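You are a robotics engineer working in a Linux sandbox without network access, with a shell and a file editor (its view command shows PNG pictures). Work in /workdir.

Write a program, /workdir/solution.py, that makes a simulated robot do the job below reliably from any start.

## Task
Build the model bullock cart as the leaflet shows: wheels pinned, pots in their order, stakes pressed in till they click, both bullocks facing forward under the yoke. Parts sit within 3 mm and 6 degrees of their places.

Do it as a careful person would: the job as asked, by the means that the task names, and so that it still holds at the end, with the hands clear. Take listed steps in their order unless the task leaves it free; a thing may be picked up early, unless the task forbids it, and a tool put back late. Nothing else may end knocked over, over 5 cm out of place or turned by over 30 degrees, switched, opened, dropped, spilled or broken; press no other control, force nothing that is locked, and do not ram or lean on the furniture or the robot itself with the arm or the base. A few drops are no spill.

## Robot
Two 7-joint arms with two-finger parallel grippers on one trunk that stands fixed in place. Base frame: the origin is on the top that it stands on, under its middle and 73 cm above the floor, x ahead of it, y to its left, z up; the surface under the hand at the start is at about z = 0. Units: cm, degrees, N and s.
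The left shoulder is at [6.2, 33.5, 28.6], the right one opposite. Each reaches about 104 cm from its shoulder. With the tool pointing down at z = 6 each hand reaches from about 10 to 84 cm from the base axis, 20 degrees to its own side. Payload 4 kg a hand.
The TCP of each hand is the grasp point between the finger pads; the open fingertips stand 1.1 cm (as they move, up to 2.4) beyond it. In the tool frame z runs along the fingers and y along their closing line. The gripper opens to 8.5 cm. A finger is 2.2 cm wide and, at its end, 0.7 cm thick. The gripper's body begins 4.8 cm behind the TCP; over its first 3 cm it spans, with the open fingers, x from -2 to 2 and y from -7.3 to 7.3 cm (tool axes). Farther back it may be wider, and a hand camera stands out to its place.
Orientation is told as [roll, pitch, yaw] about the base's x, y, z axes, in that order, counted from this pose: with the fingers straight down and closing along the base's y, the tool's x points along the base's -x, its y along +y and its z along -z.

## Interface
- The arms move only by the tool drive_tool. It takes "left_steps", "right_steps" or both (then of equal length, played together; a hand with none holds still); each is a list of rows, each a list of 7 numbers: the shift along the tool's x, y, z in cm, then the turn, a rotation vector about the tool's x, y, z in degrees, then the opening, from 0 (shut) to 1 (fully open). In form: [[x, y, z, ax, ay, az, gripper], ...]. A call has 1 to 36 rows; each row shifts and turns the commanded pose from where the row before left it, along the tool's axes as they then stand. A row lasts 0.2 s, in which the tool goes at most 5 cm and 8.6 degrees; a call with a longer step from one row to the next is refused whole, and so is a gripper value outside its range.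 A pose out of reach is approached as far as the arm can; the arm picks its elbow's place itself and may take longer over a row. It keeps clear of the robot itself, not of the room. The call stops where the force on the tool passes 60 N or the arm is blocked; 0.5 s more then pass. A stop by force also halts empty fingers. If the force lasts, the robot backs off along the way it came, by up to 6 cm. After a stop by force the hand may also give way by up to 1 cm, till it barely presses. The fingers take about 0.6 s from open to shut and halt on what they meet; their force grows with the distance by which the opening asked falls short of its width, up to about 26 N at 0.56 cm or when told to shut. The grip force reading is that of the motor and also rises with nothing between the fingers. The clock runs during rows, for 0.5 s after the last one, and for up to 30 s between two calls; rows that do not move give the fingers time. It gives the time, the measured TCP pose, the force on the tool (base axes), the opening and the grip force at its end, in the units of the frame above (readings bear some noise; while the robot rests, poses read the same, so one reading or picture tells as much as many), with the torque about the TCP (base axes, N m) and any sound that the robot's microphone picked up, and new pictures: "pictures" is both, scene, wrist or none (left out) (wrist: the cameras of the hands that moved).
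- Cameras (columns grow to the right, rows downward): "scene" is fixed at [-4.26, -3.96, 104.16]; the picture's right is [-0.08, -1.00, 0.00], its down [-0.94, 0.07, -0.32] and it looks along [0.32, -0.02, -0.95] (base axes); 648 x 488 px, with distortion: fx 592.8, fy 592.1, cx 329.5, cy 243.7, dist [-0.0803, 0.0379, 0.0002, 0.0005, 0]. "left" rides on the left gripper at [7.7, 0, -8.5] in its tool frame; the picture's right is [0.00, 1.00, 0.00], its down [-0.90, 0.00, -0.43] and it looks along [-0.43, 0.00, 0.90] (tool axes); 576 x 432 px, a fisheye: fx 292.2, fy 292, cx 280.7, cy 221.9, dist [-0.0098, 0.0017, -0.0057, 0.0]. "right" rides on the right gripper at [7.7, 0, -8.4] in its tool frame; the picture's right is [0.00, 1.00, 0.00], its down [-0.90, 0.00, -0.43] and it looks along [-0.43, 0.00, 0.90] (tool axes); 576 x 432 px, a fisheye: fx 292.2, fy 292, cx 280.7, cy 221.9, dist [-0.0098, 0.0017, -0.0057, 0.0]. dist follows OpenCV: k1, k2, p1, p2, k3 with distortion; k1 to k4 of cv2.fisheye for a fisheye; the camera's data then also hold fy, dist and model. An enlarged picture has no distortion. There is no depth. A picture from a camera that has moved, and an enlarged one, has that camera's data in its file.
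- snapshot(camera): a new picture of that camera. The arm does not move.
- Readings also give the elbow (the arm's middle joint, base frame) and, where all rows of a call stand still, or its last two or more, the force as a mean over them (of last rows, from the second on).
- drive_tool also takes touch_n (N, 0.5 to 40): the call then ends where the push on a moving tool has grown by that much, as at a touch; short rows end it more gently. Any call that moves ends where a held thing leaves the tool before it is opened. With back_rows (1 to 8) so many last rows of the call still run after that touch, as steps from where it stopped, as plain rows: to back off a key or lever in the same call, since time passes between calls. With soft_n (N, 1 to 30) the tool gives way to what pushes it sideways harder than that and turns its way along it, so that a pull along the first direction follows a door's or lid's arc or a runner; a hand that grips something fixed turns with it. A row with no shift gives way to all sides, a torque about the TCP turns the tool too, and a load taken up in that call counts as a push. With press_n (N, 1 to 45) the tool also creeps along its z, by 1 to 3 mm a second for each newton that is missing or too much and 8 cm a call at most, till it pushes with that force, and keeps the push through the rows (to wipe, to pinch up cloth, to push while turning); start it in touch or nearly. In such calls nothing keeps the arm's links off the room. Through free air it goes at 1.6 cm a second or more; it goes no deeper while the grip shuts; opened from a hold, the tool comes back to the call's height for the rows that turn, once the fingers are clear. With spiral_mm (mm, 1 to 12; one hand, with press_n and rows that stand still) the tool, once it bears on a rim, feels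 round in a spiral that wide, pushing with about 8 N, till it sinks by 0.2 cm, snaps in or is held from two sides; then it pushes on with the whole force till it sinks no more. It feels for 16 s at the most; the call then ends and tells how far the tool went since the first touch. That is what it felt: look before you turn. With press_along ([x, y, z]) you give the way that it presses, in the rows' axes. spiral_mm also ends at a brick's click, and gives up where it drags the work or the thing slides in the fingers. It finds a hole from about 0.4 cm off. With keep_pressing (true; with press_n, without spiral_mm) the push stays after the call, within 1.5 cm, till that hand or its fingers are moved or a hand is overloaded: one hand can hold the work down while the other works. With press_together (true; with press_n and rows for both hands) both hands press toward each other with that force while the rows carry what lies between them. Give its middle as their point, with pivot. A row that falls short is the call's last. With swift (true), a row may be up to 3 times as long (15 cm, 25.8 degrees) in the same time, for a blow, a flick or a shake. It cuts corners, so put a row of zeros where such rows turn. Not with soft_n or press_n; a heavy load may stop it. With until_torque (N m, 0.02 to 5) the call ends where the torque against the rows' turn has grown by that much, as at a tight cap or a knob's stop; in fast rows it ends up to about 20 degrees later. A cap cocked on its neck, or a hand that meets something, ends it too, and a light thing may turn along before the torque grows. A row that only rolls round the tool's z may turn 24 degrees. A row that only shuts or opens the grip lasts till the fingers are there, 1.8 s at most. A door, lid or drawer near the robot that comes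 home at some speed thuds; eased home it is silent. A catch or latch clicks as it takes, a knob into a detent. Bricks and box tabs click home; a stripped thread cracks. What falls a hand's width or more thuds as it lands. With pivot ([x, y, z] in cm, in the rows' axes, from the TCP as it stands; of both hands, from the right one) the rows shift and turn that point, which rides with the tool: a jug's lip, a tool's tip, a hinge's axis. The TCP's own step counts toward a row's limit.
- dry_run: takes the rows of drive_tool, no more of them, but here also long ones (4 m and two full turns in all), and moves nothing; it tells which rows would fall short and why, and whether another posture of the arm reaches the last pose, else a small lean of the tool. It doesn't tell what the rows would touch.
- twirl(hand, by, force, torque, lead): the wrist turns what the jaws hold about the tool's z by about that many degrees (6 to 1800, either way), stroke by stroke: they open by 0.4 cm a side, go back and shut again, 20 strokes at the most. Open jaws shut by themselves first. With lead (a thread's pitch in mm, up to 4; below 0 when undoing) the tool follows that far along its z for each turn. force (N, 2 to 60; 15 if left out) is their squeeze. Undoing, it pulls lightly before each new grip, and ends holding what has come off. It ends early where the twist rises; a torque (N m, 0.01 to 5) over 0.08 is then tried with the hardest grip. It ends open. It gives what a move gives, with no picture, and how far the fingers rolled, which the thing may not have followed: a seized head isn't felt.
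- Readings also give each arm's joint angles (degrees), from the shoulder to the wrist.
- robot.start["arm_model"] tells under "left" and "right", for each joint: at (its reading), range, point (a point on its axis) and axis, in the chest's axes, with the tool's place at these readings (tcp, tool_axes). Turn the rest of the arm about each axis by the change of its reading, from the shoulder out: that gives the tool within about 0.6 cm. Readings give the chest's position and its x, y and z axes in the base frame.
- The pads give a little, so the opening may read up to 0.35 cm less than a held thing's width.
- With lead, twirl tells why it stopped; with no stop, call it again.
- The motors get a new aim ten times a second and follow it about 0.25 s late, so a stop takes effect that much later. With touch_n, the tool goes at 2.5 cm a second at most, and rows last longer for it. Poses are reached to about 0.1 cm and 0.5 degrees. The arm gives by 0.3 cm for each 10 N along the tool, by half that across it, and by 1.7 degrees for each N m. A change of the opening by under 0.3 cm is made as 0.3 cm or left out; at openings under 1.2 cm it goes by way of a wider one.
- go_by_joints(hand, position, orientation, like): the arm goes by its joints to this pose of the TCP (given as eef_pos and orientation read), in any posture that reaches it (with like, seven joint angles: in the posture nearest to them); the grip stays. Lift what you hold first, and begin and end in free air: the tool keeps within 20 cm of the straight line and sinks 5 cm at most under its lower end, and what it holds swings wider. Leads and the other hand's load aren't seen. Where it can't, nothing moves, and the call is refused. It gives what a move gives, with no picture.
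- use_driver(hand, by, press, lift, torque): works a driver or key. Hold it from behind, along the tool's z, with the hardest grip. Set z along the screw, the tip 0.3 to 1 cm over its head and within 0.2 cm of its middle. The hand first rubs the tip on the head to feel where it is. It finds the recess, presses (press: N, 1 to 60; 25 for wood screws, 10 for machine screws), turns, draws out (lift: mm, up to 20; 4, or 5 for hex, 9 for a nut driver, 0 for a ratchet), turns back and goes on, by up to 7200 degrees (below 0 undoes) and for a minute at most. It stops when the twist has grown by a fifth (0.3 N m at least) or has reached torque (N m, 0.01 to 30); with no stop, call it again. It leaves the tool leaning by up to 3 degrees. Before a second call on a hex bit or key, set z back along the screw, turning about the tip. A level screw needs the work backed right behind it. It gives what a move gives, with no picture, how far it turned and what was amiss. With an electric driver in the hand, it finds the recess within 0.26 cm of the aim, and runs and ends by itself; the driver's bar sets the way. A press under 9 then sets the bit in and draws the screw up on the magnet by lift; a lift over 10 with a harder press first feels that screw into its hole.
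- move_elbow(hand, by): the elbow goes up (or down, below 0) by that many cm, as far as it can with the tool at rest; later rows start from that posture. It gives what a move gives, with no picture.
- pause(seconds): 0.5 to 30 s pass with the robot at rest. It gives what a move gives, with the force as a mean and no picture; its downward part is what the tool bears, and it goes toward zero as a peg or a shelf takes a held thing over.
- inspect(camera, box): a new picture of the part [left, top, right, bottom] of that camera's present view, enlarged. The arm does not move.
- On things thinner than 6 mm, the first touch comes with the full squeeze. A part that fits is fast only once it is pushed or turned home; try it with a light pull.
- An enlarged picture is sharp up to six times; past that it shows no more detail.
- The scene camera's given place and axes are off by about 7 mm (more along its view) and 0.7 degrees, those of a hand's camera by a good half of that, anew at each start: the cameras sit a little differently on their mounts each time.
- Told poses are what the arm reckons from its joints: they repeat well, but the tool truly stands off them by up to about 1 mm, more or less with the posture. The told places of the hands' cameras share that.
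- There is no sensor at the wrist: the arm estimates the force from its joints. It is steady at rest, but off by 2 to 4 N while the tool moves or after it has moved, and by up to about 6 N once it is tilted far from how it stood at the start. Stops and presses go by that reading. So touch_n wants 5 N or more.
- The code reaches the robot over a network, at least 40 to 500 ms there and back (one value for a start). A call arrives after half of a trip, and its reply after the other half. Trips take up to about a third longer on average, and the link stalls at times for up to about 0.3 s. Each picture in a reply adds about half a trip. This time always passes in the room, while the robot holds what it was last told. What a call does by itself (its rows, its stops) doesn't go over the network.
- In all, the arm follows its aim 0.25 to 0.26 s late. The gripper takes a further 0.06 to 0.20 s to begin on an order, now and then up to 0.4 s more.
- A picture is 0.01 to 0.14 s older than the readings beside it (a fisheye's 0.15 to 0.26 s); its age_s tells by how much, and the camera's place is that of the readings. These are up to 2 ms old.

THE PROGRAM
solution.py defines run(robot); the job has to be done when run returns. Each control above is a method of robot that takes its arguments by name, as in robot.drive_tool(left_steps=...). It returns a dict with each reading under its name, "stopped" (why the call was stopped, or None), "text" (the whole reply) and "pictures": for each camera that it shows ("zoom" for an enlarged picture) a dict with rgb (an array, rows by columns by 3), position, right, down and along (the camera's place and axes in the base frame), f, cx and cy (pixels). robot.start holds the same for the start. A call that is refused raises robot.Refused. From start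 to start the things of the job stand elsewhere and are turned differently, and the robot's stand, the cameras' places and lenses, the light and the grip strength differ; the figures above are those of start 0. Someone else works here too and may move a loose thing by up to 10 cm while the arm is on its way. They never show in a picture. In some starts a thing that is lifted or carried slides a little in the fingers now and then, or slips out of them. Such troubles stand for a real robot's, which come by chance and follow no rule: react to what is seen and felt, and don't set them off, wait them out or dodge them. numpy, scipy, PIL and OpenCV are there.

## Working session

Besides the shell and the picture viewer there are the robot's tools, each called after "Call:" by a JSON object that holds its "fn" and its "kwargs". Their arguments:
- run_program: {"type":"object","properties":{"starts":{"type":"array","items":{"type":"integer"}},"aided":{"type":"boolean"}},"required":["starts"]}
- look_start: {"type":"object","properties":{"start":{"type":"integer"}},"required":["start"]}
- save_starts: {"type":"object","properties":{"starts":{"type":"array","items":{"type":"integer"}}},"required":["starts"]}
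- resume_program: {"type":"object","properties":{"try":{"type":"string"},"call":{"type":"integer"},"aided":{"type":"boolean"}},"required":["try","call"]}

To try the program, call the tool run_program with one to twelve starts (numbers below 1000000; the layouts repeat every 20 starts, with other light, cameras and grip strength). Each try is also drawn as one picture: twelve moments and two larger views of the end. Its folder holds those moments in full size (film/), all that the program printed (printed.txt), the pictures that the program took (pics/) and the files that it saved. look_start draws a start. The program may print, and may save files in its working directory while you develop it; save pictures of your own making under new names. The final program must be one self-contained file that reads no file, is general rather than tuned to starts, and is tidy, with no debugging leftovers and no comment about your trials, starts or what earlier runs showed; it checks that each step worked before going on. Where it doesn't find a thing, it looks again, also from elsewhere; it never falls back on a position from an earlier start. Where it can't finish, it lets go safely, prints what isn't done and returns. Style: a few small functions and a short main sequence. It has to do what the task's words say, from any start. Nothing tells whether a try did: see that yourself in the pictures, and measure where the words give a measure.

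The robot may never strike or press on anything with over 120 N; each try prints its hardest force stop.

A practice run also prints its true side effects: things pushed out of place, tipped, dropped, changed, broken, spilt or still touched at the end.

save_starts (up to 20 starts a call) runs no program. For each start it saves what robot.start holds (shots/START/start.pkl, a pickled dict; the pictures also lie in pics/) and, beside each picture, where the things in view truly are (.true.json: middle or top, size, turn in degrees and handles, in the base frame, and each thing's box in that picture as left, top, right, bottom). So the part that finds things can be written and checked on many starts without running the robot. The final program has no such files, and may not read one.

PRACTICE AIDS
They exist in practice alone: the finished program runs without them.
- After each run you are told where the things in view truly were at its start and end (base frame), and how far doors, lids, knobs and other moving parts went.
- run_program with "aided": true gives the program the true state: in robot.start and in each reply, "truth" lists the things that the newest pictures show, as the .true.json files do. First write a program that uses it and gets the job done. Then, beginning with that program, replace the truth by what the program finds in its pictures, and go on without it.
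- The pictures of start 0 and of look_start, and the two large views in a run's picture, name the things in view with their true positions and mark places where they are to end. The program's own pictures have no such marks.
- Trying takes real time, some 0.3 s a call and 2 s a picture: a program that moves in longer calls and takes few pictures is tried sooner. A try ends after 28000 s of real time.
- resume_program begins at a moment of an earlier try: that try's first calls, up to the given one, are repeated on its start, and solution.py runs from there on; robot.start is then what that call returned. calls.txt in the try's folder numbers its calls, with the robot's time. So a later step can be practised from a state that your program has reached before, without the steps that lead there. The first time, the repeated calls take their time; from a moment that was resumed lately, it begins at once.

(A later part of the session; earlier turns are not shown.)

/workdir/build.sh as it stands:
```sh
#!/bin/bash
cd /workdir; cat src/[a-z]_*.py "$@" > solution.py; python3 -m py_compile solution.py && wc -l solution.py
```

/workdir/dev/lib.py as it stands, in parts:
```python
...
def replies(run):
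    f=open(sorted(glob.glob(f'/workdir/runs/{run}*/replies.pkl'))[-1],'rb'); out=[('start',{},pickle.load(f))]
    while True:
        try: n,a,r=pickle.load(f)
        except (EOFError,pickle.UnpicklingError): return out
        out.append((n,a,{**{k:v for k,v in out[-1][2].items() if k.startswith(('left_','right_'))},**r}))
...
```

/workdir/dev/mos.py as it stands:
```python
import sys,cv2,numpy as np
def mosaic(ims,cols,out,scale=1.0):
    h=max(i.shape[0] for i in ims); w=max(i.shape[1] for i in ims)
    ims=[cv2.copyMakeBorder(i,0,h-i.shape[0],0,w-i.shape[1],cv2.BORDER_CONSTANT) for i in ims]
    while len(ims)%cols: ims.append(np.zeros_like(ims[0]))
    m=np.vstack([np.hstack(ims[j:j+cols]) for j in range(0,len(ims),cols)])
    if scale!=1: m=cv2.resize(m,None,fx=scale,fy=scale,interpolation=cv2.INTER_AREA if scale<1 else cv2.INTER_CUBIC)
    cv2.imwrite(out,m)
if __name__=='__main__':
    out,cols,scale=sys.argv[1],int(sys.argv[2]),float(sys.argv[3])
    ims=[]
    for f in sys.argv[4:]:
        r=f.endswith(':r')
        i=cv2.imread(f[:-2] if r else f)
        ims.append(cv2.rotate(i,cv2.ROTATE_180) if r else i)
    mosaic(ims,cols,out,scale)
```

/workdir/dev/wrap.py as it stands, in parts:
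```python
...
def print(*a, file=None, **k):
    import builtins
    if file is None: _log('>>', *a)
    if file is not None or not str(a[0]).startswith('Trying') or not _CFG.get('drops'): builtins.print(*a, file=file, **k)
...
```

```bash
cd /workdir; cat src/j_work.py; cat dev/wrap.py
```

```text
# ---------------------------------------------------------------- the work

@dataclass(eq=False)
class Seat:
    """A part's place, in the cart's frame."""
    kind: Kind
    pose: np.ndarray


def seats_for(pot_order):
    """All places, in the order of the leaflet's steps."""
    return ([Seat(WHEEL, shift(0, side * WHEEL_Y, AXLE_Z) @ turn(X, -90 * side)) for side in SIDES]
            + [Seat(PIN, shift(0, side * PIN_Y, AXLE_Z + 0.6)) for side in SIDES]
            + [Seat(POTS[paint], shift(x, 0, DECK_Z - 0.8)) for paint, x in zip(pot_order, WELL_XS)]
            + [Seat(STAKE, shift(x, side * STAKE_Y, DECK_Z)) for side in SIDES for x in STAKE_XS]
            + [Seat(RAIL, shift(0, side * STAKE_Y, DECK_Z + 3.3)) for side in SIDES]
            + [Seat(BULLOCK, shift(BULLOCK_X, side * BULLOCK_Y, BOARD_Z)) for side in SIDES]
            + [Seat(YOKE, shift(YOKE_X, 0, POLE_Z) @ turn(Z, 90))])


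def choose(site, seat):
    """Which part to take for a seat, and in what way. A stray part comes first, then the farthest one."""
    things = sorted((thing for thing in site.loose if thing.kind is seat.kind), key=lambda thing: -thing.pose[0, 3])
    if len(things) + sum(done.kind is seat.kind for done in site.built) < KIT[seat.kind]:
        site.loose.append(site.seek(seat.kind, site.lost_at))
        things.append(site.loose[-1])
    best, chosen = Way(), None
    for stray in (True, False):
        for (planner, enough), thing in itertools.product(((direct_way, 1.2), (rescue_way, 3.5)), things):
            if thing.stray == stray and best.price > enough:
                way = planner(site.hands, thing, site.home(seat), site.blocks(thing))
                if way.price < best.price:
                    best, chosen = way, thing
        if chosen:
            return chosen, best
    raise Trouble(f"there is no way to take the {seat.kind.name}")


def close_in(hand, goal, grip, name):
    """Brings the open jaws around a thing, feeling for anything in their way."""
    hand.move(grip.backed(goal, 2))
    if hand.move(goal, stride=0.5, touch_n=9):
        if np.linalg.norm(hand.pose[:3, 3] - goal[:3, 3]) > 0.4:
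            raise Trouble(f"the fingers met something beside the {name}")
        hand.move(grip.backed(hand.pose, 0.3))


def shut_on(hand, thing, grip):
    """Shuts the jaws, which draw the thing onto their middle, and notes where it then sits between them."""
    hand.open_to(0)
    if abs(hand.width - grip.width) > min(0.4, grip.width / 2):
        hand.open_to(grip.width + PLAY)
        raise Trouble(f"the jaws did not shut on the {thing.kind.name}")
    off_centre = step_between(inverse(grip.pose), inverse(hand.pose) @ thing.pose)
    hand.load, hand.span = Thing(thing.kind, nudged(inverse(grip.pose), off_centre * [1, 0, 1, 0, 1, 0])), grip.width


def grasp(hand, thing, grip, blocks, leeway):
    """From a little way off: looks at the thing, closes in, sees that it is still there and takes it."""
    mark, thing = refit([hand.look()], thing, blocks, leeway)
    if mark > STILL_THERE:
        close_in(hand, thing.pose @ grip.pose, grip, thing.kind.name)
        mark, seen = refit([hand.look()], thing, blocks, leeway)
        if mark > STILL_THERE and np.linalg.norm(step_between(thing.pose, seen.pose)[:3]) < 0.5:
            return shut_on(hand, thing, grip)
    raise Trouble(f"the {thing.kind.name} is not where it was")


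def check_load(site, hand, margin=1.3):
    """Fits the held thing to an enlarged picture. It counts as slid or turned if it then fits better by the margin."""
    load, to_tool = hand.load, inverse(hand.pose)
    view = hand.look(placed(hand.held.pose, load.kind.shape.corners()))
    views = [View(view.picture, np.eye(4), hand.mount, view.width, view.tint)]
    blocks = [block.at(to_tool) for block in site.cart.blocks]
    mark, hand.load = fit(views, load, blocks, UNMOVED, 0.15)
    for slide in (0, 0.3, 0.6):
        guess = replace(load, pose=shift(*(-slide * view.tool[2, :3] * [1, 0, 1])) @ load.pose)
        better, slid = fit(views, guess, blocks, SLID, 0.3)
        if better > margin * mark:
            mark, hand.load = better / margin, slid


def grip_of(hand):
    return Grip(inverse(hand.load.pose), hand.span)


def pass_over(site, giver, seat):
    """Hands the held part to the other hand, which takes it so that it can go into its seat. Returns that hand."""
    taker = site.other(giver)
    way, place = handover(giver, taker, seat.kind, grip_of(giver), site.home(seat), site.blocks())
    if place is None:
        raise Trouble(f"the {seat.kind.name} cannot be handed over")
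    site.go(giver, place @ grip_of(giver).pose)
    check_load(site, giver)
    site.busy, taker.opening = None, way.grip.width + PLAY
    site.go(taker, way.grip.backed(giver.held.pose @ way.grip.pose, 5))
    grasp(taker, giver.held, way.grip, hand_blocks(giver.pose, giver.width), OFFERED)
    giver.load = None
    giver.open_to(giver.span + RELEASE)
    giver.move(giver.pose @ shift(z=-6), stride=1.0)
    site.busy = giver
    site.park(giver)
    check_load(site, taker)
    return taker


def fetch(site, seat):
    """Picks up a part for the seat. Returns the hand that holds it, ready to go in."""
    thing, way = choose(site, seat)
    hand, grip = way.hand, way.grip
    hand.opening = grip.width + PLAY
    site.go(hand, grip.backed(thing.pose @ grip.pose, 5))
    site.loose.remove(thing)
    grasp(hand, thing, grip, site.blocks(), AT_REST)
    if site.gap(seat, thing) < np.inf:
        hand.move(shift(*site.home(seat)[:3, 2] * (seat.kind.entry + 0.5 - site.gap(seat, thing))) @ hand.pose, stride=0.5)
    hand.move(grip.backed(hand.pose, 4), stride=1.0)
    check_load(site, hand)
    if grip.slant or setting(hand, seat.kind, site.home(seat), grip_of(hand), site.blocks()).price == np.inf:
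        return pass_over(site, hand, seat)
    return hand


def insert(site, hand, seat):
    """Carries the held part to its seat and slides it in; where it meets the rim, it tries a little aside."""
    kind = seat.kind
    twin = setting(hand, kind, site.home(seat), grip_of(hand), site.blocks()).grip.pose @ hand.load.pose

    def tool(gap, aside=np.eye(4)):
        return site.home(seat) @ aside @ shift(z=gap) @ twin @ inverse(hand.load.pose)

    def gap():
        return (inverse(site.home(seat)) @ hand.held.pose @ inverse(twin))[2, 3]

    def see_cart():
        return site.check_cart([hand.look()], hand.held.blocks)

    def approach():
        site.hover(hand, shift(z=2) @ tool(kind.entry + 0.5))
        check_load(site, hand)
        if not see_cart():
            site.find_cart([hand])
            site.hover(hand, tool(kind.entry + 0.5))

    approach()
    for attempt in range(9):
        aside = turn(Z, 137 * attempt) @ shift(0.16 * (attempt > 2)) @ turn(Z, -137 * attempt)
        hand.move(tool(kind.entry + 0.5), stride=1.5)
        check_load(site, hand, 1.1 if attempt or kind is WHEEL else 1.3)
        if not see_cart():
            approach()
            hand.move(tool(kind.entry + 0.5), stride=1.5)
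        hand.move(tool(kind.entry + 0.2, aside))
        hand.move(tool(kind.entry - 0.8 if kind is WHEEL else -0.1, aside), stride=0.25, touch_n=8)
        if kind is WHEEL:
            see_cart()
        if 0.15 < gap() < kind.entry - 0.4:
            hand.move(tool(-0.1, aside), stride=0.25, touch_n=12)
        if gap() < min(0.25 + 0.15 * attempt, kind.entry - 0.4):
            return
    hand.move(tool(kind.entry + 0.5), stride=1.5)
    raise Trouble(f"the {kind.name} does not go in")


def seen_in(site, hand, seat, leeway=SEATED):
    """The pose of a part that stands in its seat, by an enlarged picture."""
    site.check_cart([hand.look()], Thing(seat.kind, site.home(seat)).blocks)
    part = Thing(seat.kind, site.home(seat))
    mark, seen = refit([hand.look(placed(part.pose, seat.kind.shape.corners()))], part, site.blocks(), leeway)
    if mark < STILL_THERE:
        raise Trouble(f"the {seat.kind.name} is not seen in its place")
    return seen.pose


def let_go(site, hand, seat):
    """Opens the jaws, sees that the part sits right and draws back."""
    hand.load = None
    hand.open_to(hand.span + RELEASE)
    if np.linalg.norm(seen_in(site, hand, seat)[:3, 3] - site.home(seat)[:3, 3]) > 0.3:
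        raise Trouble(f"the {seat.kind.name} does not sit right")
    hand.move(shift(z=5) @ hand.pose, stride=1.5)


def set_upright(site, seat, limit):
    """A linchpin topples across the axle till its shank meets the hole's wall: the less, the nearer it stood to
    the hole's middle. While it leans by more than the limit, the jaws stand it there anew."""
    head = PIN.pinches[0][1]
    base = site.home(seat) @ shift(z=0.1) @ turn(Z, -90 * np.sign(seat.pose[1, 3])) @ FINGERS_DOWN
    tools = [base @ turn(Y, lean) @ shift(0.55, 0, -fingertip_z(head)) for lean in (0, -7, -15)]
    hand, tool = site.pick(site.hands, tools, lambda at: [(shift(z=z) @ at, head + PLAY, NOTHING) for z in (0, 3)])
    hand.opening, across, bias = head + PLAY, tool[:3, 1], 0.0
    site.go(hand, shift(z=2) @ tool)
    hand.move(tool)
    for _ in range(20):
        pin = seen_in(site, hand, seat, TOPPLED)
        lean = np.degrees(pin[:3, 2] @ across)
        if abs(lean) < limit:
            break
        bias -= 0.012 * np.sign(lean)
        middle = placed(pin, (0, 0, -1.2)) @ across + 0.082 * np.sign(lean) + bias
        for _ in range(8):
            if abs(middle - hand.pose[:3, 3] @ across) > 0.02:
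                hand.move(tool @ shift(y=middle - tool[:3, 3] @ across))
        hand.open_to(head + 0.04)
        hand.open_to(head + PLAY)
    hand.move(shift(z=5) @ hand.pose, stride=1.5)


def press_home(site, seat):
    """Presses a stake down with a fingertip, in small steps that keep it over the stake, until it clicks."""
    top = site.home(seat) @ shift(z=4.6 + fingertip_z(0))
    tools = [top @ spin @ FINGERS_DOWN @ shift(y=0.25) for spin in SPINS]
    hand, tool = site.pick(site.hands, tools, lambda at: [(shift(z=z) @ at, 0, NOTHING) for z in (0, 3)])
    hand.open_to(0)
    site.go(hand, shift(z=0.6) @ tool)
    hand.move(shift(z=-0.3) @ tool, stride=0.25, touch_n=8)

    def bear(depth):
        hand.move(shift(z=hand.pose[2, 3] - tool[2, 3] - depth) @ tool)

    while "snap" not in hand.heard and hand.push < 48 and hand.pose[2, 3] > tool[2, 3] - 0.5:
        bear(0.2)
    while hand.push > 12:
        bear(-0.3)
    hand.move(shift(z=5) @ tool, stride=1.5)
    if "snap" not in hand.heard:
        raise Trouble("the stake did not click")


def fill(site, seat):
    """Builds one part in, unless an earlier attempt has left it there, and sees that it holds."""
    there = [thing for thing in site.loose if site.gap(seat, thing) < 0.25]
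    if there:
        site.loose.remove(there[0])
    else:
        hand = fetch(site, seat)
        insert(site, hand, seat)
        let_go(site, hand, seat)
    if seat.kind is PIN:
        set_upright(site, seat, 4.8)
    if seat.kind is STAKE and not any("snap" in hand.heard for hand in site.hands):
        press_home(site, seat)
    site.record(site.built + [seat])


def put_down(site, hand):
    """Lays the held thing down in the open, in the way that leaves the hand most upright."""
    kind, to_tool = hand.load.kind, inverse(hand.load.pose)
    lie = min((pose @ twin for pose in (kind.stored, *kind.fallen) for twin in kind.twins),
              key=lambda pose: (pose @ to_tool)[2, 2])
    points = placed(lie, kind.shape.points)
    lie = shift(*-points[:, :2].mean(0), -points[:, 2].min()) @ lie
    tools = [shift(*spot) @ spin @ lie @ to_tool for spot in site.open_spots() for spin in SPINS[::6]]
    _, tool = site.pick([hand], tools, lambda at: [(shift(z=z) @ at, hand.span + PLAY, NOTHING) for z in (0.2, 3)])
    site.go(hand, shift(z=3) @ tool)
    hand.move(tool, stride=0.5, touch_n=7)
    hand.load, site.lost_at = None, tool[:3, 3]
    hand.open_to(hand.span + PLAY)


def free_hands(site):
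    """Puts down what the hands hold, and draws them back from the work."""
    for hand in sorted(site.hands, key=lambda hand: hand.load is not None):
        if hand.load:
            put_down(site, hand)
        if hand is site.busy:
            hand.move(hand.pose @ shift(z=-5), stride=1.5)
            site.park(hand)


def look_over(site):
    """Checks the finished model. The clicks of the stakes may have shaken the linchpins."""
    for seat in site.built:
        if seat.kind is PIN:
            set_upright(site, seat, 5.7)
    site.review()


def build(site, seats):
    """Fills the seats in order. After a mishap it frees the hands, looks the model over and tries again."""
    mishaps = Counter()
    while True:
        seat = next((seat for seat in seats if seat not in site.built), None)
        try:
            if site.unsure:
                free_hands(site)
                site.review(seat)
                site.unsure = False
            elif seat:
                fill(site, seat)
                for hand in site.hands:
                    hand.mishaps, hand.heard = [], ""
            else:
                look_over(site)
                if len(site.built) == len(seats):
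                    return
                raise Trouble("a part has left its place")
        except Trouble as trouble:
            print(f"Trying again: {trouble}.")
            mishaps[seat] += 1
            if mishaps[seat] > 7:
                raise
            if site.busy and not site.unsure:
                site.busy.mishaps.append(site.busy.goal)
                site.lost_at = site.busy.pose[:3, 3]
            site.unsure = True


def run(robot):
    site, seats = Site(robot), []
    try:
        site.first_look()
        site.take_stock([view for hand in site.hands for view in site.calibrate(hand)])
        seats = seats_for(site.read_leaflet())
        build(site, seats)
    except Trouble as trouble:
        left = ", ".join(seat.kind.name for seat in seats if seat not in site.built) or "all parts"
        print(f"Not finished: {trouble}. Not built in: {left}.")
    try:
        free_hands(site)
    except Trouble as trouble:
        print(f"The hands could not be cleared: {trouble}.")


# ---- development wrapper (not part of the final program)
import pickle as _pk, time as _time, traceback as _tb
np.set_printoptions(precision=2, suppress=True, linewidth=200)
class _Spy:
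    def __init__(s, robot):
        s._r = robot; s.start = robot.start; s.Refused = robot.Refused; s.n = 0; s.ids = {}; s.truth = robot.start.get('truth')
        s.f = open('replies.pkl', 'wb'); _pk.dump(dict(robot.start), s.f)
    def __getattr__(s, name):
        def call(**a):
            r = getattr(s._r, name)(**a); s.n += 1
            _pk.dump((name, a, dict(r)), s.f); s.f.flush()
            if r.get('truth'): s.truth = r['truth']
            for p in (r.get('pictures') or {}).values(): s.ids[id(p)] = s.n
            side = 'left' if 'left_steps' in a else 'right' if 'right_steps' in a else a.get('hand') or a.get('camera')
            heard = [l for l in r['text'].splitlines() if l.startswith('heard')]
            if name == 'drive_tool':
                o = {k: v for k, v in a.items() if not k.endswith('steps')}
                _log(f"   #{s.n} {side[0]} {len(a[side+'_steps'])}r", o or '', np.array(r[side+'_eef_pos']), np.array(r[side+'_orientation']), 'F', np.array(r[side+'_ft_force']), 'w', r[side+'_width'], (r['stopped'] or '')[:60], *heard)
            else: _log(f"   #{s.n} {name} {side}", r.get('stopped') or '', *heard)
            return r
        return call
_LOG = []
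def _log(*a):
    if not _LOG: _LOG.append(open('log.txt', 'w'))
    print(*a, file=_LOG[0], flush=True)
def _wrap(name, show):
    f = globals()[name]
    def g(*a, **k):
        r = f(*a, **k); show(r, *a, **k); return r
    globals()[name] = g
_FITS = []
def _show_fit(r, views, thing, blocks, *a, **k):
    if _QUIET: return
    _log(f"  fit {thing.kind.name} mark {r[0]:.2f} at", r[1].pose[:3, 3], 'step', step_between(thing.pose, r[1].pose))
    if not _FITS: _FITS.append(open('fits.pkl', 'wb'))
    _pk.dump(dict(call=_SPY[0].n, kind=thing.kind.name, views=[(_SPY[0].ids.get(id(v.picture)), v.tool, v.pose, v.width, v.tint) for v in views], before=thing.pose, after=r[1].pose, mark=r[0],
                  extra=[b.corners for b in thing.extra.blocks], blocks=[np.float32(b.corners) for b in blocks], args=a), _FITS[0]); _FITS[0].flush()
_wrap('fit', _show_fit)
_QUIET = []
_CFG = globals().get('_CFG', {})
_fit1 = fit
_MARKS = []
def fit(*a, **k):
    r = _fit1(*a, **k); _MARKS.append((round(float(r[0]), 2), r[1].pose[:3, 3].round(1).tolist())); return r
_find0 = Survey.find
def _find(self, rest, count, *a, **k):
    _QUIET.append(1); t = _time.time(); _MARKS.clear(); r = _find0(self, rest, count, *a, **k); _QUIET.pop()
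    _log('  stock', rest.kind.name, 'got', [(x.pose[:3, 3].round(1).tolist(), x.pose[:3, 2].round(2).tolist()) for x in r][:2], 'marks', [m for m, _ in sorted(_MARKS, reverse=True)[:8]], '%.1fs' % (_time.time() - t)); return r
Survey.find = _find
_stray0 = Survey.find_stray
def _stray(self, kind, blocks):
    _QUIET.append(1); t = _time.time(); _MARKS.clear(); x, n = _stray0(self, kind, blocks); _QUIET.pop()
    _log('  find', kind.name, 'got', [(x.pose[:3, 3].round(1).tolist(), x.pose[:3, 2].round(2).tolist(), n)] if x else [], 'marks', [m for m, _ in sorted(_MARKS[:60], reverse=True)[:8]], '%.1fs' % (_time.time() - t)); return x, n
Survey.find_stray = _stray
def _timed(name, show):
    f = globals()[name]
    def g(*a, **k):
        t = _time.time(); r = f(*a, **k); _log('  ' + name, show(r), '%.1fs' % (_time.time() - t)); return r
    globals()[name] = g
_way = lambda w: '%.2f %s w%.2f' % (w.price, w.hand.side[0], w.grip.width) if w.hand else 'none'
_timed('direct_way', _way); _timed('rescue_way', _way); _timed('handover', lambda r: _way(r[0]) + ' %s' % (r[1][:3, 3] if r[1] is not None else '')); _timed('read_pot_order', str)
_SEATS, _NOW = [], {}
_KINDS = {k.name: k for k in KIT}
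def _save(site, tag):
    s = dict(tag=tag, call=_SPY[0].n + _CFG.get('offset', 0), hands=[(h.mount, h.tint, h.opening, h.span, None, h.mishaps, h.load and (h.load.kind.name, h.load.pose)) for h in site.hands],
             busy=site.busy and site.busy.side, cart=site.cart.pose, leaflet=site.leaflet.pose, fixed=[b.corners for b in site.fixed],
             loose=[(t.kind.name, t.pose, bool(t.extra.blocks), t.stray) for t in site.loose], built=[_SEATS.index(x) for x in site.built], unsure=site.unsure, lost_at=site.lost_at,
             arm_model=_SPY[0].start['arm_model'], lens={k: {**v, 'rgb': v['rgb'].shape} for k, v in _SPY[0].start['pictures'].items()})
    with open('states.pkl', 'ab') as f: _pk.dump(s, f)
def _restore(robot, s):
    robot.start = dict(robot.start); robot.start['arm_model'] = s['arm_model']
    robot.start['pictures'] = {k: {**v, 'rgb': np.zeros(v['rgb'], np.uint8)} for k, v in s['lens'].items()}
    site = Site(robot)
    for h, v in zip(site.hands, s['hands']):
        h.mount, h.tint, h.opening, h.span, _, h.mishaps, load = v
        h.load = load and Thing(_KINDS[load[0]], load[1])
        if h.side == s['busy']: site.busy = h
    site.cart, site.leaflet, site.fixed = Thing(CART, s['cart']), Thing(LEAFLET, s['leaflet']), [Block(c) for c in s['fixed']]
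    site.loose = [Thing(_KINDS[n], p, _KINDS[n].rack if r else Shape(), *st) for n, p, r, *st in s['loose']]
    for h in site.hands: h.border = site.middle[1]; h.goal = h.pose
    seats = seats_for(('orange', 'purple', 'teal')); _SEATS[:] = seats
    site.record([seats[i] for i in s['built']]); site.unsure, site.lost_at = s['unsure'], s['lost_at']
    return site, seats
class _Stop(Exception): pass
_fill0 = fill
def fill(site, seat):
    i = _SEATS.index(seat)
    if i > _CFG.get('stop', 99): raise _Stop('stopped before seat %d' % i)
    _NOW['seat'] = i; _save(site, 'fill %d' % i)
    _log('== fill', i, seat.kind.name, seat.pose[:3, 3], 'call', _SPY[0].n)
    try: return _fill0(site, seat)
    except Trouble as e:
        _log('!! trouble', i, e, 'call', _SPY[0].n, [f.name for f in _tb.extract_tb(e.__traceback__)][2:6]); raise
_free0 = free_hands
def free_hands(site):
    if site.unsure: _save(site, 'free')
    _log('== free', 'call', _SPY[0].n); return _free0(site)
_build0 = build
def build(site, seats):
    _SEATS[:] = seats
    while True:
        try: return _build0(site, _SEATS if not _CFG.get('skip') else [s for s in seats if s not in _NOW.get('skipped', [])])
        except Trouble as e:
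            if not _CFG.get('skip') or len(_NOW.get('skipped', [])) > 3: raise
            _log('!! SKIPPED', _NOW['seat'], e); site.unsure = True
            _NOW.setdefault('skipped', []).extend(s for s in seats if s.kind is seats[_NOW['seat']].kind and s not in site.built)
_up0 = set_upright
def set_upright(site, seat, limit): return _up0(site, seat, _CFG.get('limit', limit))
_hover0 = Site.hover
def _hover(self, hand, goal):
    i = _NOW.get('seat')
    if hand.load and i in _CFG.get('drops', ()) and i not in _NOW.setdefault('dropped', []):
        _NOW['dropped'].append(i)
        if 'rng' not in _NOW: _NOW['rng'] = np.random.default_rng(int(abs(self.cart.pose[0, 3]) * 1000) + _CFG.get('seed', 0))
        path = route(hand, goal, self.blocks() + self.other(hand).blocks, 4); hand.move(path[0])
        k = int(_NOW['rng'].uniform(0.0, 1.0) * len(path)); fine = [nudged(a, step_between(a, b) * f) for a, b in zip([hand.pose] + path, path) for n in [int(max(np.linalg.norm(step_between(a, b)[:3]) / 3, np.linalg.norm(step_between(a, b)[3:]) / 7.5)) + 1] for f in np.arange(1, n + 1) / n]; poses = (fine + [path[-1]] * 3)[:k + 3][:36]
        rows = [[*map(float, step_between(np.eye(4), inverse(a) @ b)), 0.0 if j < len(poses) - 3 else (hand.span + 1.2) / 8.5] for j, (a, b) in enumerate(zip([hand.pose] + poses, poses))]
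        _log('!! test drop', i, k, len(path)); hand.order('drive_tool', **{hand.side + '_steps': rows}); hand.open_to(0)
    return _hover0(self, hand, goal)
Site.hover = _hover
_run0, _SPY = run, []
def print(*a, file=None, **k):
    import builtins
    if file is None: _log('>>', *a)
    if file is not None or not str(a[0]).startswith('Trying') or not _CFG.get('drops'): builtins.print(*a, file=file, **k)
def run(robot):
    _SPY[:] = [_Spy(robot)]
    try:
        if 'state' in _CFG:
            site, seats = _restore(_SPY[0], _CFG['state']); build(site, seats); free_hands(site)
        else: _run0(_SPY[0])
    except Exception:
        _log(_tb.format_exc()); print(_tb.format_exc().splitlines()[-1])
    _SPY[0].snapshot(camera='scene')
```

```bash
cd /workdir; ./build.sh; cat dev/judge.py; cat dev/story.py
```

```text
1672 solution.py
# end state of aided runs against the truth, and the troubles on the way
exec(open('/workdir/dev/lib.py').read())
import re
NAME={'wheel':'cart wheel','linchpin':'brass linchpin','stake':'yellow stake','rail':'side rail','yoke':'red yoke','bullock':'toy bullock'}
MID={'wheel':(0,0,0),'linchpin':(0,0,-.15),'stake':(0,0,1.95),'rail':(0,0,.5),'yoke':(0,0,.5),'bullock':(1.93,0,4.53)}
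for pat in [a for a in sys.argv[1:] if a[0]!='-']:
  for d in sorted(glob.glob(f'/workdir/runs/{pat}*'),key=lambda d:(d[:17],len(d),d)):
    log=open(d+'/log.txt').read().splitlines(); f=open(d+'/replies.pkl','rb'); R=[pickle.load(f)]
    while True:
        try: R.append(pickle.load(f)[2])
        except Exception: break
    out=[]; T=[t for r in R[-45:] for t in r.get('truth') or []]
    if T and 'Not finished' not in ' '.join(log[-300:]):
        c=[t for t in T if t['name']=='cart body'][-1]; C=shift(*c['centre'][:2],0)@turn(Z,c['yaw'])@shift(-8.5); worst=(0,'')
        for i,s in enumerate(seats_for(('orange','purple','teal'))):
            h=placed(C@s.pose,MID.get(s.kind.name,(0,0,2.5))); ts=[t for t in T if t['name']==NAME.get(s.kind.name,s.kind.name) and np.linalg.norm(h-t['centre'])<1.5]
            if not ts:
                if s.kind is not STAKE: out.append(f'{s.kind.name}{i}?')
                continue
            e=placed(inverse(C),ts[-1]['centre'])-placed(inverse(C),h); tilt=ts[-1].get('tilt',0); worst=max(worst,(np.linalg.norm(e),s.kind.name))
            if np.linalg.norm(e)>0.28 or tilt>3 or s.kind is PIN: out.append(f'{s.kind.name[:5]}{i}:{np.linalg.norm(e):.2f}/{tilt}')
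        out.append('worst %.2f %s'%worst)
    print(d.split('/')[-1],len(R),'calls','%.0fs'%R[-1].get('clock',0),*out)
    if '-q' not in sys.argv:
      for l in log:
        if l.startswith(('!!','>> Not','>> The')) or re.match(r'\S*(Error|Trouble|_Stop)',l): print('    ',l[:170])
import sys,re,glob
f=sorted(glob.glob(f'/workdir/runs/{sys.argv[1]}*/log.txt'))[-1]
a=int(sys.argv[2]) if len(sys.argv)>2 else 0; b=int(sys.argv[3]) if len(sys.argv)>3 else 10**6
n=0; line=''; nf=0
def out(s):
    global line; line+=s+' '
for l in open(f):
    m=re.match(r'\s+#(\d+)',l)
    if m: n=int(m[1])
    if not a<=n<=b: continue
    l=re.sub(r'\s+',' ',l).strip()
    if l.startswith('== fill'):
        p=l.split(); print(line); line=''; out(f'{p[2]} {p[3][:6]} @{n}:')
    elif l.startswith('!! test'): out('DROP')
    elif l.startswith('!! trouble'): out('!'+re.sub(r"^!! trouble \d+ (the |a )?|'| call|grip|from the ",'',l)[:90])
    elif l.startswith('!! SKIP'): out('SKIPPED')
    elif l.startswith('find'):
        m=re.search(r'got \[(.*)\] marks \[([^,\]]*)',l); out('F'+(re.sub(r'[() ]','',m[1]) +m[2] if m[1] else '-'+m[2]))
    elif l.startswith(('direct_way','rescue_way')): out(l[0].upper()+':'+' '.join(l.split()[1:3 if 'none' not in l else 2]))
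print(line)
```

Call:
{"fn": "run_program", "kwargs": {"starts": [34,29]}}

```text
start 34: the program ran to its end; ended at 858 s after 664 calls; force stops 0; side effects: none; picture: runs/024_start34/film.png
truly, at the start (base frame, cm): cart body middle [37.8, -9.2, 4.8], turned -92.0 degrees; cart wheel middle [28.6, 14.6, 5.1], turned 0.0 degrees; brass linchpin middle [33.5, 20.1, 2.2], turned 0.0 degrees; side rail middle [31.1, -46.7, 1.1], turned 4.0 degrees; toy bullock middle [29.1, -38.0, 5.1], turned 4.0 degrees; cart wheel middle [42.6, 14.6, 5.1], turned 0.0 degrees; brass linchpin middle [37.9, 20.1, 2.2], turned 0.0 degrees; side rail middle [30.8, -42.5, 1.1], turned 4.0 degrees; toy bullock middle [28.7, -32.8, 5.1], turned 4.0 degrees; orange pot middle [45.7, -32.4, 3.1], turned 4.0 degrees; purple pot middle [46.5, -44.8, 3.1], turned 4.0 degrees; teal pot middle [46.1, -38.6, 3.1], turned 4.0 degrees; red yoke middle [41.0, -36.5, 1.1], turned 4.0 degrees; yellow stake middle [24.7, 26.8, 3.5], turned 0.0 degrees; yellow stake middle [29.1, 26.8, 3.5], turned 0.0 degrees; yellow stake middle [33.5, 26.8, 3.5], turned 0.0 degrees
truly, at the end (base frame, cm): cart body middle [37.8, -9.2, 4.8], turned -92.0 degrees; cart wheel middle [43.8, -0.9, 6.3], turned -92.0 degrees; brass linchpin middle [45.6, -0.9, 6.8], turned 27.0 degrees; side rail middle [34.8, -0.6, 12.3], turned 89.0 degrees; toy bullock middle [33.8, -16.6, 6.1], turned -92.0 degrees; cart wheel middle [32.3, -0.5, 6.3], turned -92.0 degrees; brass linchpin middle [30.4, -0.5, 6.8], turned -15.0 degrees; side rail middle [41.2, -0.9, 12.3], turned 88.0 degrees; toy bullock middle [41.4, -16.9, 6.1], turned -93.0 degrees; orange pot middle [38.3, 3.8, 10.2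], turned 47.0 degrees; purple pot middle [38.1, -0.7, 10.2], turned 62.0 degrees; teal pot middle [37.9, -5.3, 10.2], turned 48.0 degrees; red yoke middle [37.6, -19.0, 8.7], turned 89.0 degrees; yellow stake middle [41.1, -6.8, 10.4], turned 13.0 degrees; yellow stake middle [41.2, -0.8, 10.4], turned -17.0 degrees; yellow stake middle [41.4, 5.2, 10.4], turned 28.0 degrees

start 29: the program ran to its end; ended at 1220 s after 712 calls; force stops 0; side effects: none; picture: runs/024_start29/film.png
truly, at the start (base frame, cm): cart body middle [28.5, -15.0, 4.8], turned -82.0 degrees; cart wheel middle [17.8, 11.3, 5.1], turned -4.0 degrees; brass linchpin middle [22.9, 16.4, 2.2], turned -4.0 degrees; side rail middle [21.8, -52.2, 1.1], turned 0.0 degrees; toy bullock middle [20.4, -43.4, 5.1], turned 0.0 degrees; cart wheel middle [31.7, 10.3, 5.1], turned -4.0 degrees; brass linchpin middle [27.3, 16.1, 2.2], turned -4.0 degrees; side rail middle [21.8, -48.0, 1.1], turned 0.0 degrees; toy bullock middle [20.4, -38.2, 5.1], turned 0.0 degrees; orange pot middle [37.3, -39.0, 3.1], turned 0.0 degrees; purple pot middle [37.3, -51.4, 3.1], turned 0.0 degrees; teal pot middle [37.3, -45.2, 3.1], turned 0.0 degrees; red yoke middle [32.4, -42.7, 1.1], turned 0.0 degrees; yellow stake middle [14.6, 23.7, 3.5], turned -4.0 degrees; yellow stake middle [19.0, 23.4, 3.5], turned -4.0 degrees; yellow stake middle [23.4, 23.1, 3.5], turned -4.0 degrees
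truly, at the end (base frame, cm): cart body middle [28.5, -15.0, 4.8], turned -82.0 degrees; cart wheel middle [33.0, -5.8, 6.3], turned -82.0 degrees; brass linchpin middle [35.0, -5.5, 6.8], turned 34.0 degrees; side rail middle [24.2, -7.1, 12.3], turned 98.0 degrees; toy bullock middle [25.8, -23.0, 6.1], turned -82.0 degrees; cart wheel middle [21.7, -7.3, 6.3], turned -82.0 degrees; brass linchpin middle [19.8, -7.6, 6.8], turned -129.0 degrees; side rail middle [30.6, -6.2, 12.3], turned 98.0 degrees; toy bullock middle [33.4, -22.0, 6.1], turned -82.0 degrees; orange pot middle [26.8, -2.1, 10.2], turned 67.0 degrees; purple pot middle [27.4, -6.6, 10.2], turned 84.0 degrees; teal pot middle [27.9, -11.2, 10.2], turned 67.0 degrees; red yoke middle [29.8, -24.7, 8.7], turned 98.0 degrees; yellow stake middle [31.4, -12.1, 10.4], turned 55.0 degrees; yellow stake middle [30.6, -6.1, 10.4], turned 34.0 degrees; yellow stake middle [29.8, -0.2, 10.4], turned 21.0 degrees
Trying again: the wheel slipped from the left hand's grip.
```

View /workdir/runs/024_start29/film.png

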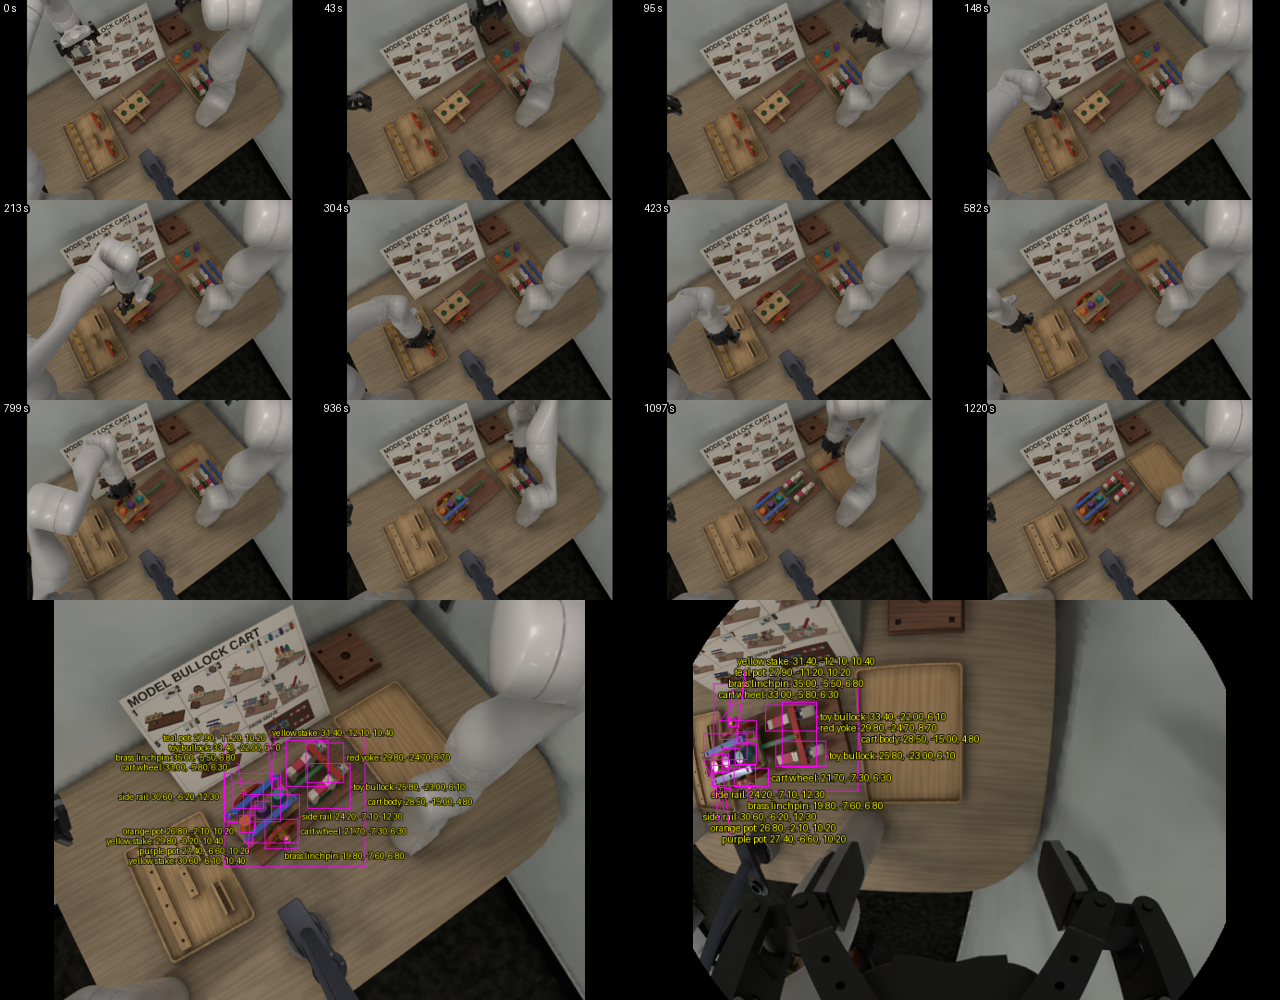

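```bash
cd /workdir; ls runs/024_start29 runs/024_start29/film; cat dev/lib.py; cat dev/brief.py; cat dev/sf.py
```

```text
runs/024_start29:
calls.txt
film
film.png
pics
printed.txt
solution.py

runs/024_start29/film:
00_0s.png
01_43s.png
02_95s.png
03_148s.png
04_213s.png
05_304s.png
06_423s.png
07_582s.png
08_799s.png
09_936s.png
10_1097s.png
11_1220s.png
import sys,glob,pickle,time,json
sys.path.insert(0,'/workdir'); sys.path.insert(0,'/workdir/dev')
src=''.join(open(f).read() for f in sorted(glob.glob('/workdir/src/[a-z]_*.py')))
exec(compile(src,'src','exec'))
from mos import mosaic
np.set_printoptions(precision=2,suppress=True,linewidth=170)
def bgr(v): return cv2.cvtColor(np.clip(v.rgb,0,255).astype(np.uint8),cv2.COLOR_RGB2BGR)
def rot(i): return cv2.rotate(i,cv2.ROTATE_180)
def survey_log(n):
    f=sorted(glob.glob(f'/workdir/runs/00[789]_start{n}/log.pkl'))[-1]
    return pickle.load(open(f,'rb'))
def view_of(e,mount=MOUNT): return View(e['pic'],e['tool'],mount,e['width'])
def draw(v,shape,pose,im=None,k=2,col=(0,255,0),hiders=()):
    if im is None: im=cv2.resize(bgr(v),None,fx=k,fy=k,interpolation=cv2.INTER_CUBIC)
    o=Outline(v,shape,pose,hiders)
    for p in o.pixels: cv2.circle(im,tuple(np.round(((p+0.5)*k-0.5)*8).astype(int)),6,col,-1,cv2.LINE_AA,3)
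    return im
SH=dict(cart=cart_shape(),wheel=wheel_shape(),pin=pin_shape(),stake=stake_shape(),rail=bar_shape(14.4,(-6,0,6),'blue'),yoke=bar_shape(11.6,(0,),'red'),bullock=bullock_shape(),**{c+' pot':pot_shape(c) for c in('orange','purple','teal')})
def truth_parts(truth):
    out=[];seen=set()
    for t in truth:
        key=(t['name'],tuple(np.round(t['centre'],0)))
        if key in seen: continue
        seen.add(key)
        n=t['name']; P=shift(*t['centre'])@turn(Z,t['yaw'])
        if n=='cart body': out.append(('cart',shift(*t['centre'][:2],0.04)@turn(Z,t['yaw'])@shift(-8.5)))
        elif n=='cart wheel': out.append(('wheel',P@turn(X,90)))
        elif n=='brass linchpin': out.append(('pin',P@shift(z=0.2)))
        elif n=='side rail': out.append(('rail',P@shift(z=-0.5)))
        elif n=='red yoke': out.append(('yoke',P@turn(Z,90)@shift(z=-0.5)))
        elif n=='toy bullock': out.append(('bullock',P@shift(-1.9,0,-4.5)))
        elif n.endswith('pot'): out.append((n,P@shift(z=-2.5)))
        elif n=='yellow stake': out.append(('stake',P@shift(z=-2.0)))
    st=sorted([p for k,p in out if k=='stake'],key=lambda p:p[0,3])
    if len(st)==3:
        d=unit(st[2][:3,3]-st[0][:3,3])*4.4
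        out+=[('stake',shift(*(d*k))@st[2]) for k in(1,2,3)]
    return out
def mounts():
    return pickle.load(open('/workdir/dev/mounts.pkl','rb'))

KIND={'cart':CART,'wheel':WHEEL,'pin':PIN,'stake':STAKE,'rail':RAIL,'yoke':YOKE,'bullock':BULLOCK,**{c+' pot':POTS[c] for c in POTS}}
def views_of(n,tags,nominal=False):
    L=survey_log(n); M=mounts(); out=[]
    for t in tags:
        s=L[t]['side']; o=L['overL' if s=='left' else 'overR']
        tint=np.median(np.float32(o['pic']['rgb'][30:230,130:450]).reshape(-1,3),0)
        out.append(View(L[t]['pic'],L[t]['tool'],MOUNT if nominal else M[n,s],L[t]['width'],tint))
    return out
def err(kind,P,T):
    e=[step_between(T@s,P) for s in kind.twins]
    e=min(e,key=lambda e:np.linalg.norm(e[3:])+10*np.linalg.norm(e[:3]))
    if len(kind.twins)>=24: e[3:]-=T[:3,2]*(e[3:]@T[:3,2])
    return e
def old_view(r,tag):
    L=pickle.load(open(f'/workdir/runs/{r}_start0/log.pkl','rb')); e=[e for e in L if e['tag']==tag][0]; s=e['hand']
    rd=e['read']; tool=frame(rd[s+'_eef_pos'],Rotation.from_euler('xyz',rd[s+'_orientation'],degrees=True).as_matrix())@FINGERS_DOWN
    o=survey_log(0)['overL' if s=='left' else 'overR']
    return View(e['pic'],tool,mounts()[0,s],rd[s+'_width'],np.median(np.float32(o['pic']['rgb'][30:230,130:450]).reshape(-1,3),0))
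def replies(run):
    f=open(sorted(glob.glob(f'/workdir/runs/{run}*/replies.pkl'))[-1],'rb'); out=[('start',{},pickle.load(f))]
    while True:
        try: n,a,r=pickle.load(f)
        except (EOFError,pickle.UnpicklingError): return out
        out.append((n,a,{**{k:v for k,v in out[-1][2].items() if k.startswith(('left_','right_'))},**r}))
def tool_of(r,s): return frame(r[s+'_eef_pos'],Rotation.from_euler('xyz',r[s+'_orientation'],degrees=True).as_matrix())@FINGERS_DOWN
def fits(run):
    f=open(sorted(glob.glob(f'/workdir/runs/{run}*/fits.pkl'))[-1],'rb'); out=[]
    while True:
        try: out.append(pickle.load(f))
        except (EOFError,pickle.UnpicklingError): return out
BYNAME={k.name:k for k in [CART,LEAFLET,*KIT]}
def fit_views(R,F):
    return [View(list(R[i][2]['pictures'].values())[0],tool,inverse(tool)@pose,w,tint) for i,tool,pose,w,tint in F['views']]
def fit_blocks(F): return [Block(c) for c in F['blocks']]
def fit_thing(F,key='before'): return Thing(BYNAME[F['kind']],F[key],Shape(blocks=[Block(c) for c in F['extra']]))
class Rb: pass
def load_state(run,tag):
    f=open(sorted(glob.glob(f'/workdir/runs/{run}*/states.pkl'))[-1],'rb')
    while True:
        s=pickle.load(f)
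        if s['tag']==tag or s['call']==tag: return s
def site_at(run,tag):
    s=load_state(run,tag); rb=Rb(); rb.start=pickle.load(open(sorted(glob.glob(f'/workdir/runs/{run}*/replies.pkl'))[-1],'rb')); rb.start['arm_model']=s['arm_model']; site=Site(rb)
    site.cart=Thing(CART,s['cart']); site.leaflet=Thing(LEAFLET,s['leaflet']); site.fixed=[Block(c) for c in s['fixed']]
    site.loose=[Thing(BYNAME[n],p,BYNAME[n].rack if r else Shape(),*st) for n,p,r,*st in s['loose']]
    for h in site.hands: h.border=site.middle[1]
    seats=seats_for(('orange','purple','teal')); site.record([seats[i] for i in s['built']])
    return site,seats
import sys,re,glob
f=sorted(glob.glob(f'/workdir/runs/{sys.argv[1]}*/log.txt'))[-1]
a=int(sys.argv[2]) if len(sys.argv)>2 else 0; b=int(sys.argv[3]) if len(sys.argv)>3 else 10**6
n=0
for l in open(f):
    m=re.match(r'\s+#(\d+)',l)
    if m: n=int(m[1])
    if not a<=n<=b: continue
    if m and not re.search('stop|heard|press_n|touch_n|spiral',l): continue
    print(re.sub(r'\s+',' ',l.replace('np.float64',''))[:150])
# usage: sf.py run call:kind[:index[:key]] ...  -> v/a.png
exec(open('/workdir/dev/lib.py').read())
run=sys.argv[1]; R=replies(run); FF=fits(run); ims=[]
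for spec in sys.argv[2:]:
    p=spec.split(':'); F=[f for f in FF if f['call']==int(p[0]) and p[1] in f['kind']][int(p[2]) if len(p)>2 else 0]
    v=fit_views(R,F)[0]; t=fit_thing(F,p[3] if len(p)>3 else 'after'); k=750/v.size[0]
    im=cv2.resize(np.clip(bgr(v)*1.0/max(np.percentile(v.rgb,97),1)*230,0,255).astype(np.uint8),None,fx=k,fy=k,interpolation=cv2.INTER_CUBIC)
    ims.append(draw(v,t.shape,t.pose,im,k=k,hiders=hiders_for(v,fit_blocks(F))))
mosaic(ims,2,'/workdir/v/a.png',1)
```

```bash
cd /workdir; cat > /tmp/t1.py <<'E'
exec(open('/workdir/dev/lib.py').read())
R=replies('023_start11'); last={}
for i,(n,a,r) in enumerate(R):
    for t in r.get('truth') or []:
        if t['name'] in('cart body','orange pot','purple pot','teal pot','red yoke') :
            c=np.array(t['centre'])
            if t['name'] not in last or np.linalg.norm(c-last[t['name']])>0.4:
                if i<700 or t['name']=='cart body': print(i,t['name'],c,t['yaw'])
                last[t['name']]=c
E
python3 /tmp/t1.py; python3 dev/story.py 023_start11 0 480
```

```text
0 cart body [38.2  4.6  4.8] -84.0
0 orange pot [ 46.5 -20.4   3.1] -1.0
0 purple pot [ 46.4 -32.8   3.1] -1.0
0 teal pot [ 46.5 -26.6   3.1] -1.0
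0 red yoke [ 41.6 -24.    1.1] -1.0
156 cart body [39.9  4.6  4.9] -87.0
228 cart body [41.4 -0.6  4.8] -81.0
228 orange pot [ 47.4 -23.    3.1] -4.0
228 purple pot [ 46.6 -35.4   3.1] -4.0
228 teal pot [ 47.  -29.2   3.1] -4.0
228 red yoke [ 42.3 -26.4   1.1] -4.0

0 wheel @65: D:0.00 l DROP !wheel slipped left hands  78 [insert, approach, _hover, open_to] 
0 wheel @106: F[41.8,25.0,2.2],[-0.0,-0.03,1.0],np.int6430.62 D:none R:0.33 l 
1 wheel @160: D:0.49 l DROP !wheel slipped left hands  175 [insert, approach, _hover, open_to] 
0 wheel @204: F[32.4,24.1,2.2],[-0.0,-0.03,1.0],np.int6430.6 D:none R:0.33 l !wheel is not where it was 235 [fetch, pass_over, grasp] 
0 wheel @273: F[22.9,-0.7,1.2],[-0.02,0.0,1.0],np.int6430.55 D:0.15 l 
1 wheel @313: D:none R:0.33 l 
2 linchp @355: D:1.23 l D:1.33 l DROP !linchpin slipped left hands  370 [insert, approach, _hover, open_to] 
2 linchp @398: F[43.1,-15.2,2.4],[0.0,0.0,1.0],np.int6410.68 F[23.9,-16.0,0.7],[0.41,0.83,-0.38],np.int6460.39 F[23.9,-16.0,0.7],[0.62,0.78,-0.09],np.int6460.58 D:none R:none D:1.33 l 
3 linchp @475: D:none R:none !there is no way to take the linchpin 475 [fetch, choose] 
```

```bash
cd /workdir; awk '/== fill 0 wheel.*call 106/,/== fill 1 wheel.*call 160/' runs/023_start11/log.txt | cut -c1-190 | tail -50
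```

```text
   #134 r 18r  [32.07 -7.3  24.92] [ -42.2    1.3 -178.8] F [0.5 0.4 2.1] w 2.36 
   #135 r 1r  [32.02 -7.11 24.97] [ -42.7    1.1 -178.7] F [ 0.7 -0.3  1. ] w 2.36 
   #136 snapshot right 
  fit wheel mark 0.84 at [31.97  0.18 16.97] step [-0.05  0.18 -0.07 -0.05 -0.45  0.48]
  fit wheel mark 0.84 at [31.97  0.18 16.97] step [-0.05  0.18 -0.07 -0.05 -0.45  0.48]
   #137 r 2r  [31.91 -4.97 22.56] [ -42.8    1.4 -178.5] F [ 0.9 -1.4  0.7] w 2.36 
   #138 r 4r {'touch_n': 9} [31.96 -3.71 21.21] [ -42.4    1.6 -178. ] F [ 0.5 -1.2  1.3] w 2.36 
   #139 snapshot right 
  fit wheel mark 0.67 at [31.98  0.14 16.98] step [ 0.01 -0.04  0.    0.01  0.19 -0.21]
  fit wheel mark 0.68 at [31.98  0.14 16.97] step [ 0.01 -0.04 -0.    0.    0.18 -0.2 ]
   #140 r 1r  [31.98 -3.73 21.23] [ -42.4    1.6 -178.1] F [ 0.5 -1.4  1.4] w 1.0 
   #141 l 1r  [32.03  2.1  19.18] [ 14.5  43.1 110.8] F [0.9 1.3 0.4] w 3.04 
   #142 l 7r  [32.    6.4  23.47] [ 14.4  43.1 110.9] F [ 1.4  0.3 -0.9] w 3.04 
   #143 l 1r  [31.98  6.37 23.44] [ 14.5  43.1 110.9] F [ 1.4  0.4 -0.8] w 3.04 
   #144 l 23r  [29.24 42.67 44.94] [  0.1  -0.1 179.9] F [ 1.  -0.6 -1.7] w 3.04 
   #145 inspect right 
  fit wheel mark 0.67 at [0.01 0.02 5.78] step [ 0.01  0.02 -0.    0.07  0.    0.1 ]
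  fit wheel mark 0.70 at [0.06 0.02 5.65] step [ 0.06  0.02 -0.12  0.09 -0.    0.19]
  fit wheel mark 0.69 at [0.06 0.02 5.64] step [ 0.07  0.02 -0.36  0.13  0.    0.16]
  fit wheel mark 0.73 at [0.05 0.02 5.67] step [ 0.06  0.02 -0.55  0.11  0.    0.17]
   #146 r 1r  [31.98 -3.73 21.21] [ -42.4    1.6 -178. ] F [ 0.7 -1.4  1.2] w 1.0 
   #147 r 22r  [27.06 11.98 18.18] [  0.   -0.1 -83.9] F [ 0.8 -0.2  0.2] w 1.0 
   #148 inspect right 
  fit wheel mark 0.66 at [0.01 0.03 5.78] step [-0.    0.01 -0.   -0.04 -0.   -0.05]
  fit wheel mark 0.69 at [0.05 0.03 5.66] step [ 0.04  0.01 -0.12 -0.04  0.   -0.07]
  fit wheel mark 0.66 at [0.05 0.03 5.67] step [ 0.04  0.01 -0.41 -0.05 -0.   -0.06]
  fit wheel mark 0.57 at [-0.04  0.04  5.84] step [-0.05  0.02 -0.53 -0.58 -0.   -0.21]
   #149 snapshot right 
  fit cart mark 0.74 at [37.05 13.11 -0.02] step [-0.22  0.08 -0.02  0.03 -0.05  0.69]
   #150 r 5r  [26.73 11.8  12.06] [  0.   -0.1 -83.4] F [0.4 0.1 0.8] w 1.0 
   #151 inspect right 
  fit wheel mark 0.68 at [-0.02  0.03  5.78] step [-0.02  0.   -0.   -0.01  0.   -0.04]
  fit wheel mark 0.71 at [0.06 0.03 5.67] step [ 0.05  0.01 -0.11 -0.03 -0.   -0.05]
  fit wheel mark 0.63 at [0.04 0.04 5.7 ] step [ 0.04  0.01 -0.37 -0.45 -0.    0.  ]
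  fit wheel mark 0.72 at [0.01 0.04 5.74] step [ 0.    0.01 -0.64 -0.49 -0.   -0.03]
   #152 snapshot right 
  fit cart mark 0.87 at [37.06 13.09  0.  ] step [ 0.01 -0.02  0.   -0.01 -0.14  0.09]
   #153 r 1r  [27.17 11.98 12.02] [  0.4   0.  -82.9] F [ 0.1 -0.2 -0.2] w 1.0 
   #154 r 4r {'touch_n': 8} [28.03 12.03 12.05] [ -0.1  -0.3 -82.9] F [ 0.6 -2.1  0.1] w 1.0 
   #155 snapshot right 
  fit cart mark 0.85 at [37.1  13.13  0.01] step [ 0.04  0.03  0.01 -0.08 -0.08 -0.04]
   #156 r 14r {'touch_n': 12} [31.45 12.49 12.07] [  0.    0.2 -83.4] F [-1.4  0.3  1.1] w 1.0 
   #157 r 1r  [31.48 12.51 12.09] [  0.2  -0.3 -83.4] F [ 1.  -1.1  1.6] w 1.8 
   #158 snapshot right 
  fit cart mark 0.04 at [36.84 12.84 -0.01] step [-0.26 -0.29 -0.01  0.01 -0.03 -1.73]
   #159 inspect right 
  fit wheel mark 0.69 at [31.51 12.58  6.27] step [ 0.08  0.13 -0.03  0.08 -0.66 -0.72]
  fit wheel mark 0.69 at [31.51 12.58  6.27] step [ 0.08  0.13 -0.03  0.08 -0.65 -0.72]
   #160 r 4r  [31.47 12.42 17.15] [  0.2  -0.2 -83.4] F [ 1.2 -1.5  0.2] w 1.8 
== fill 1 wheel [0.  5.7 6.3] call 160
```

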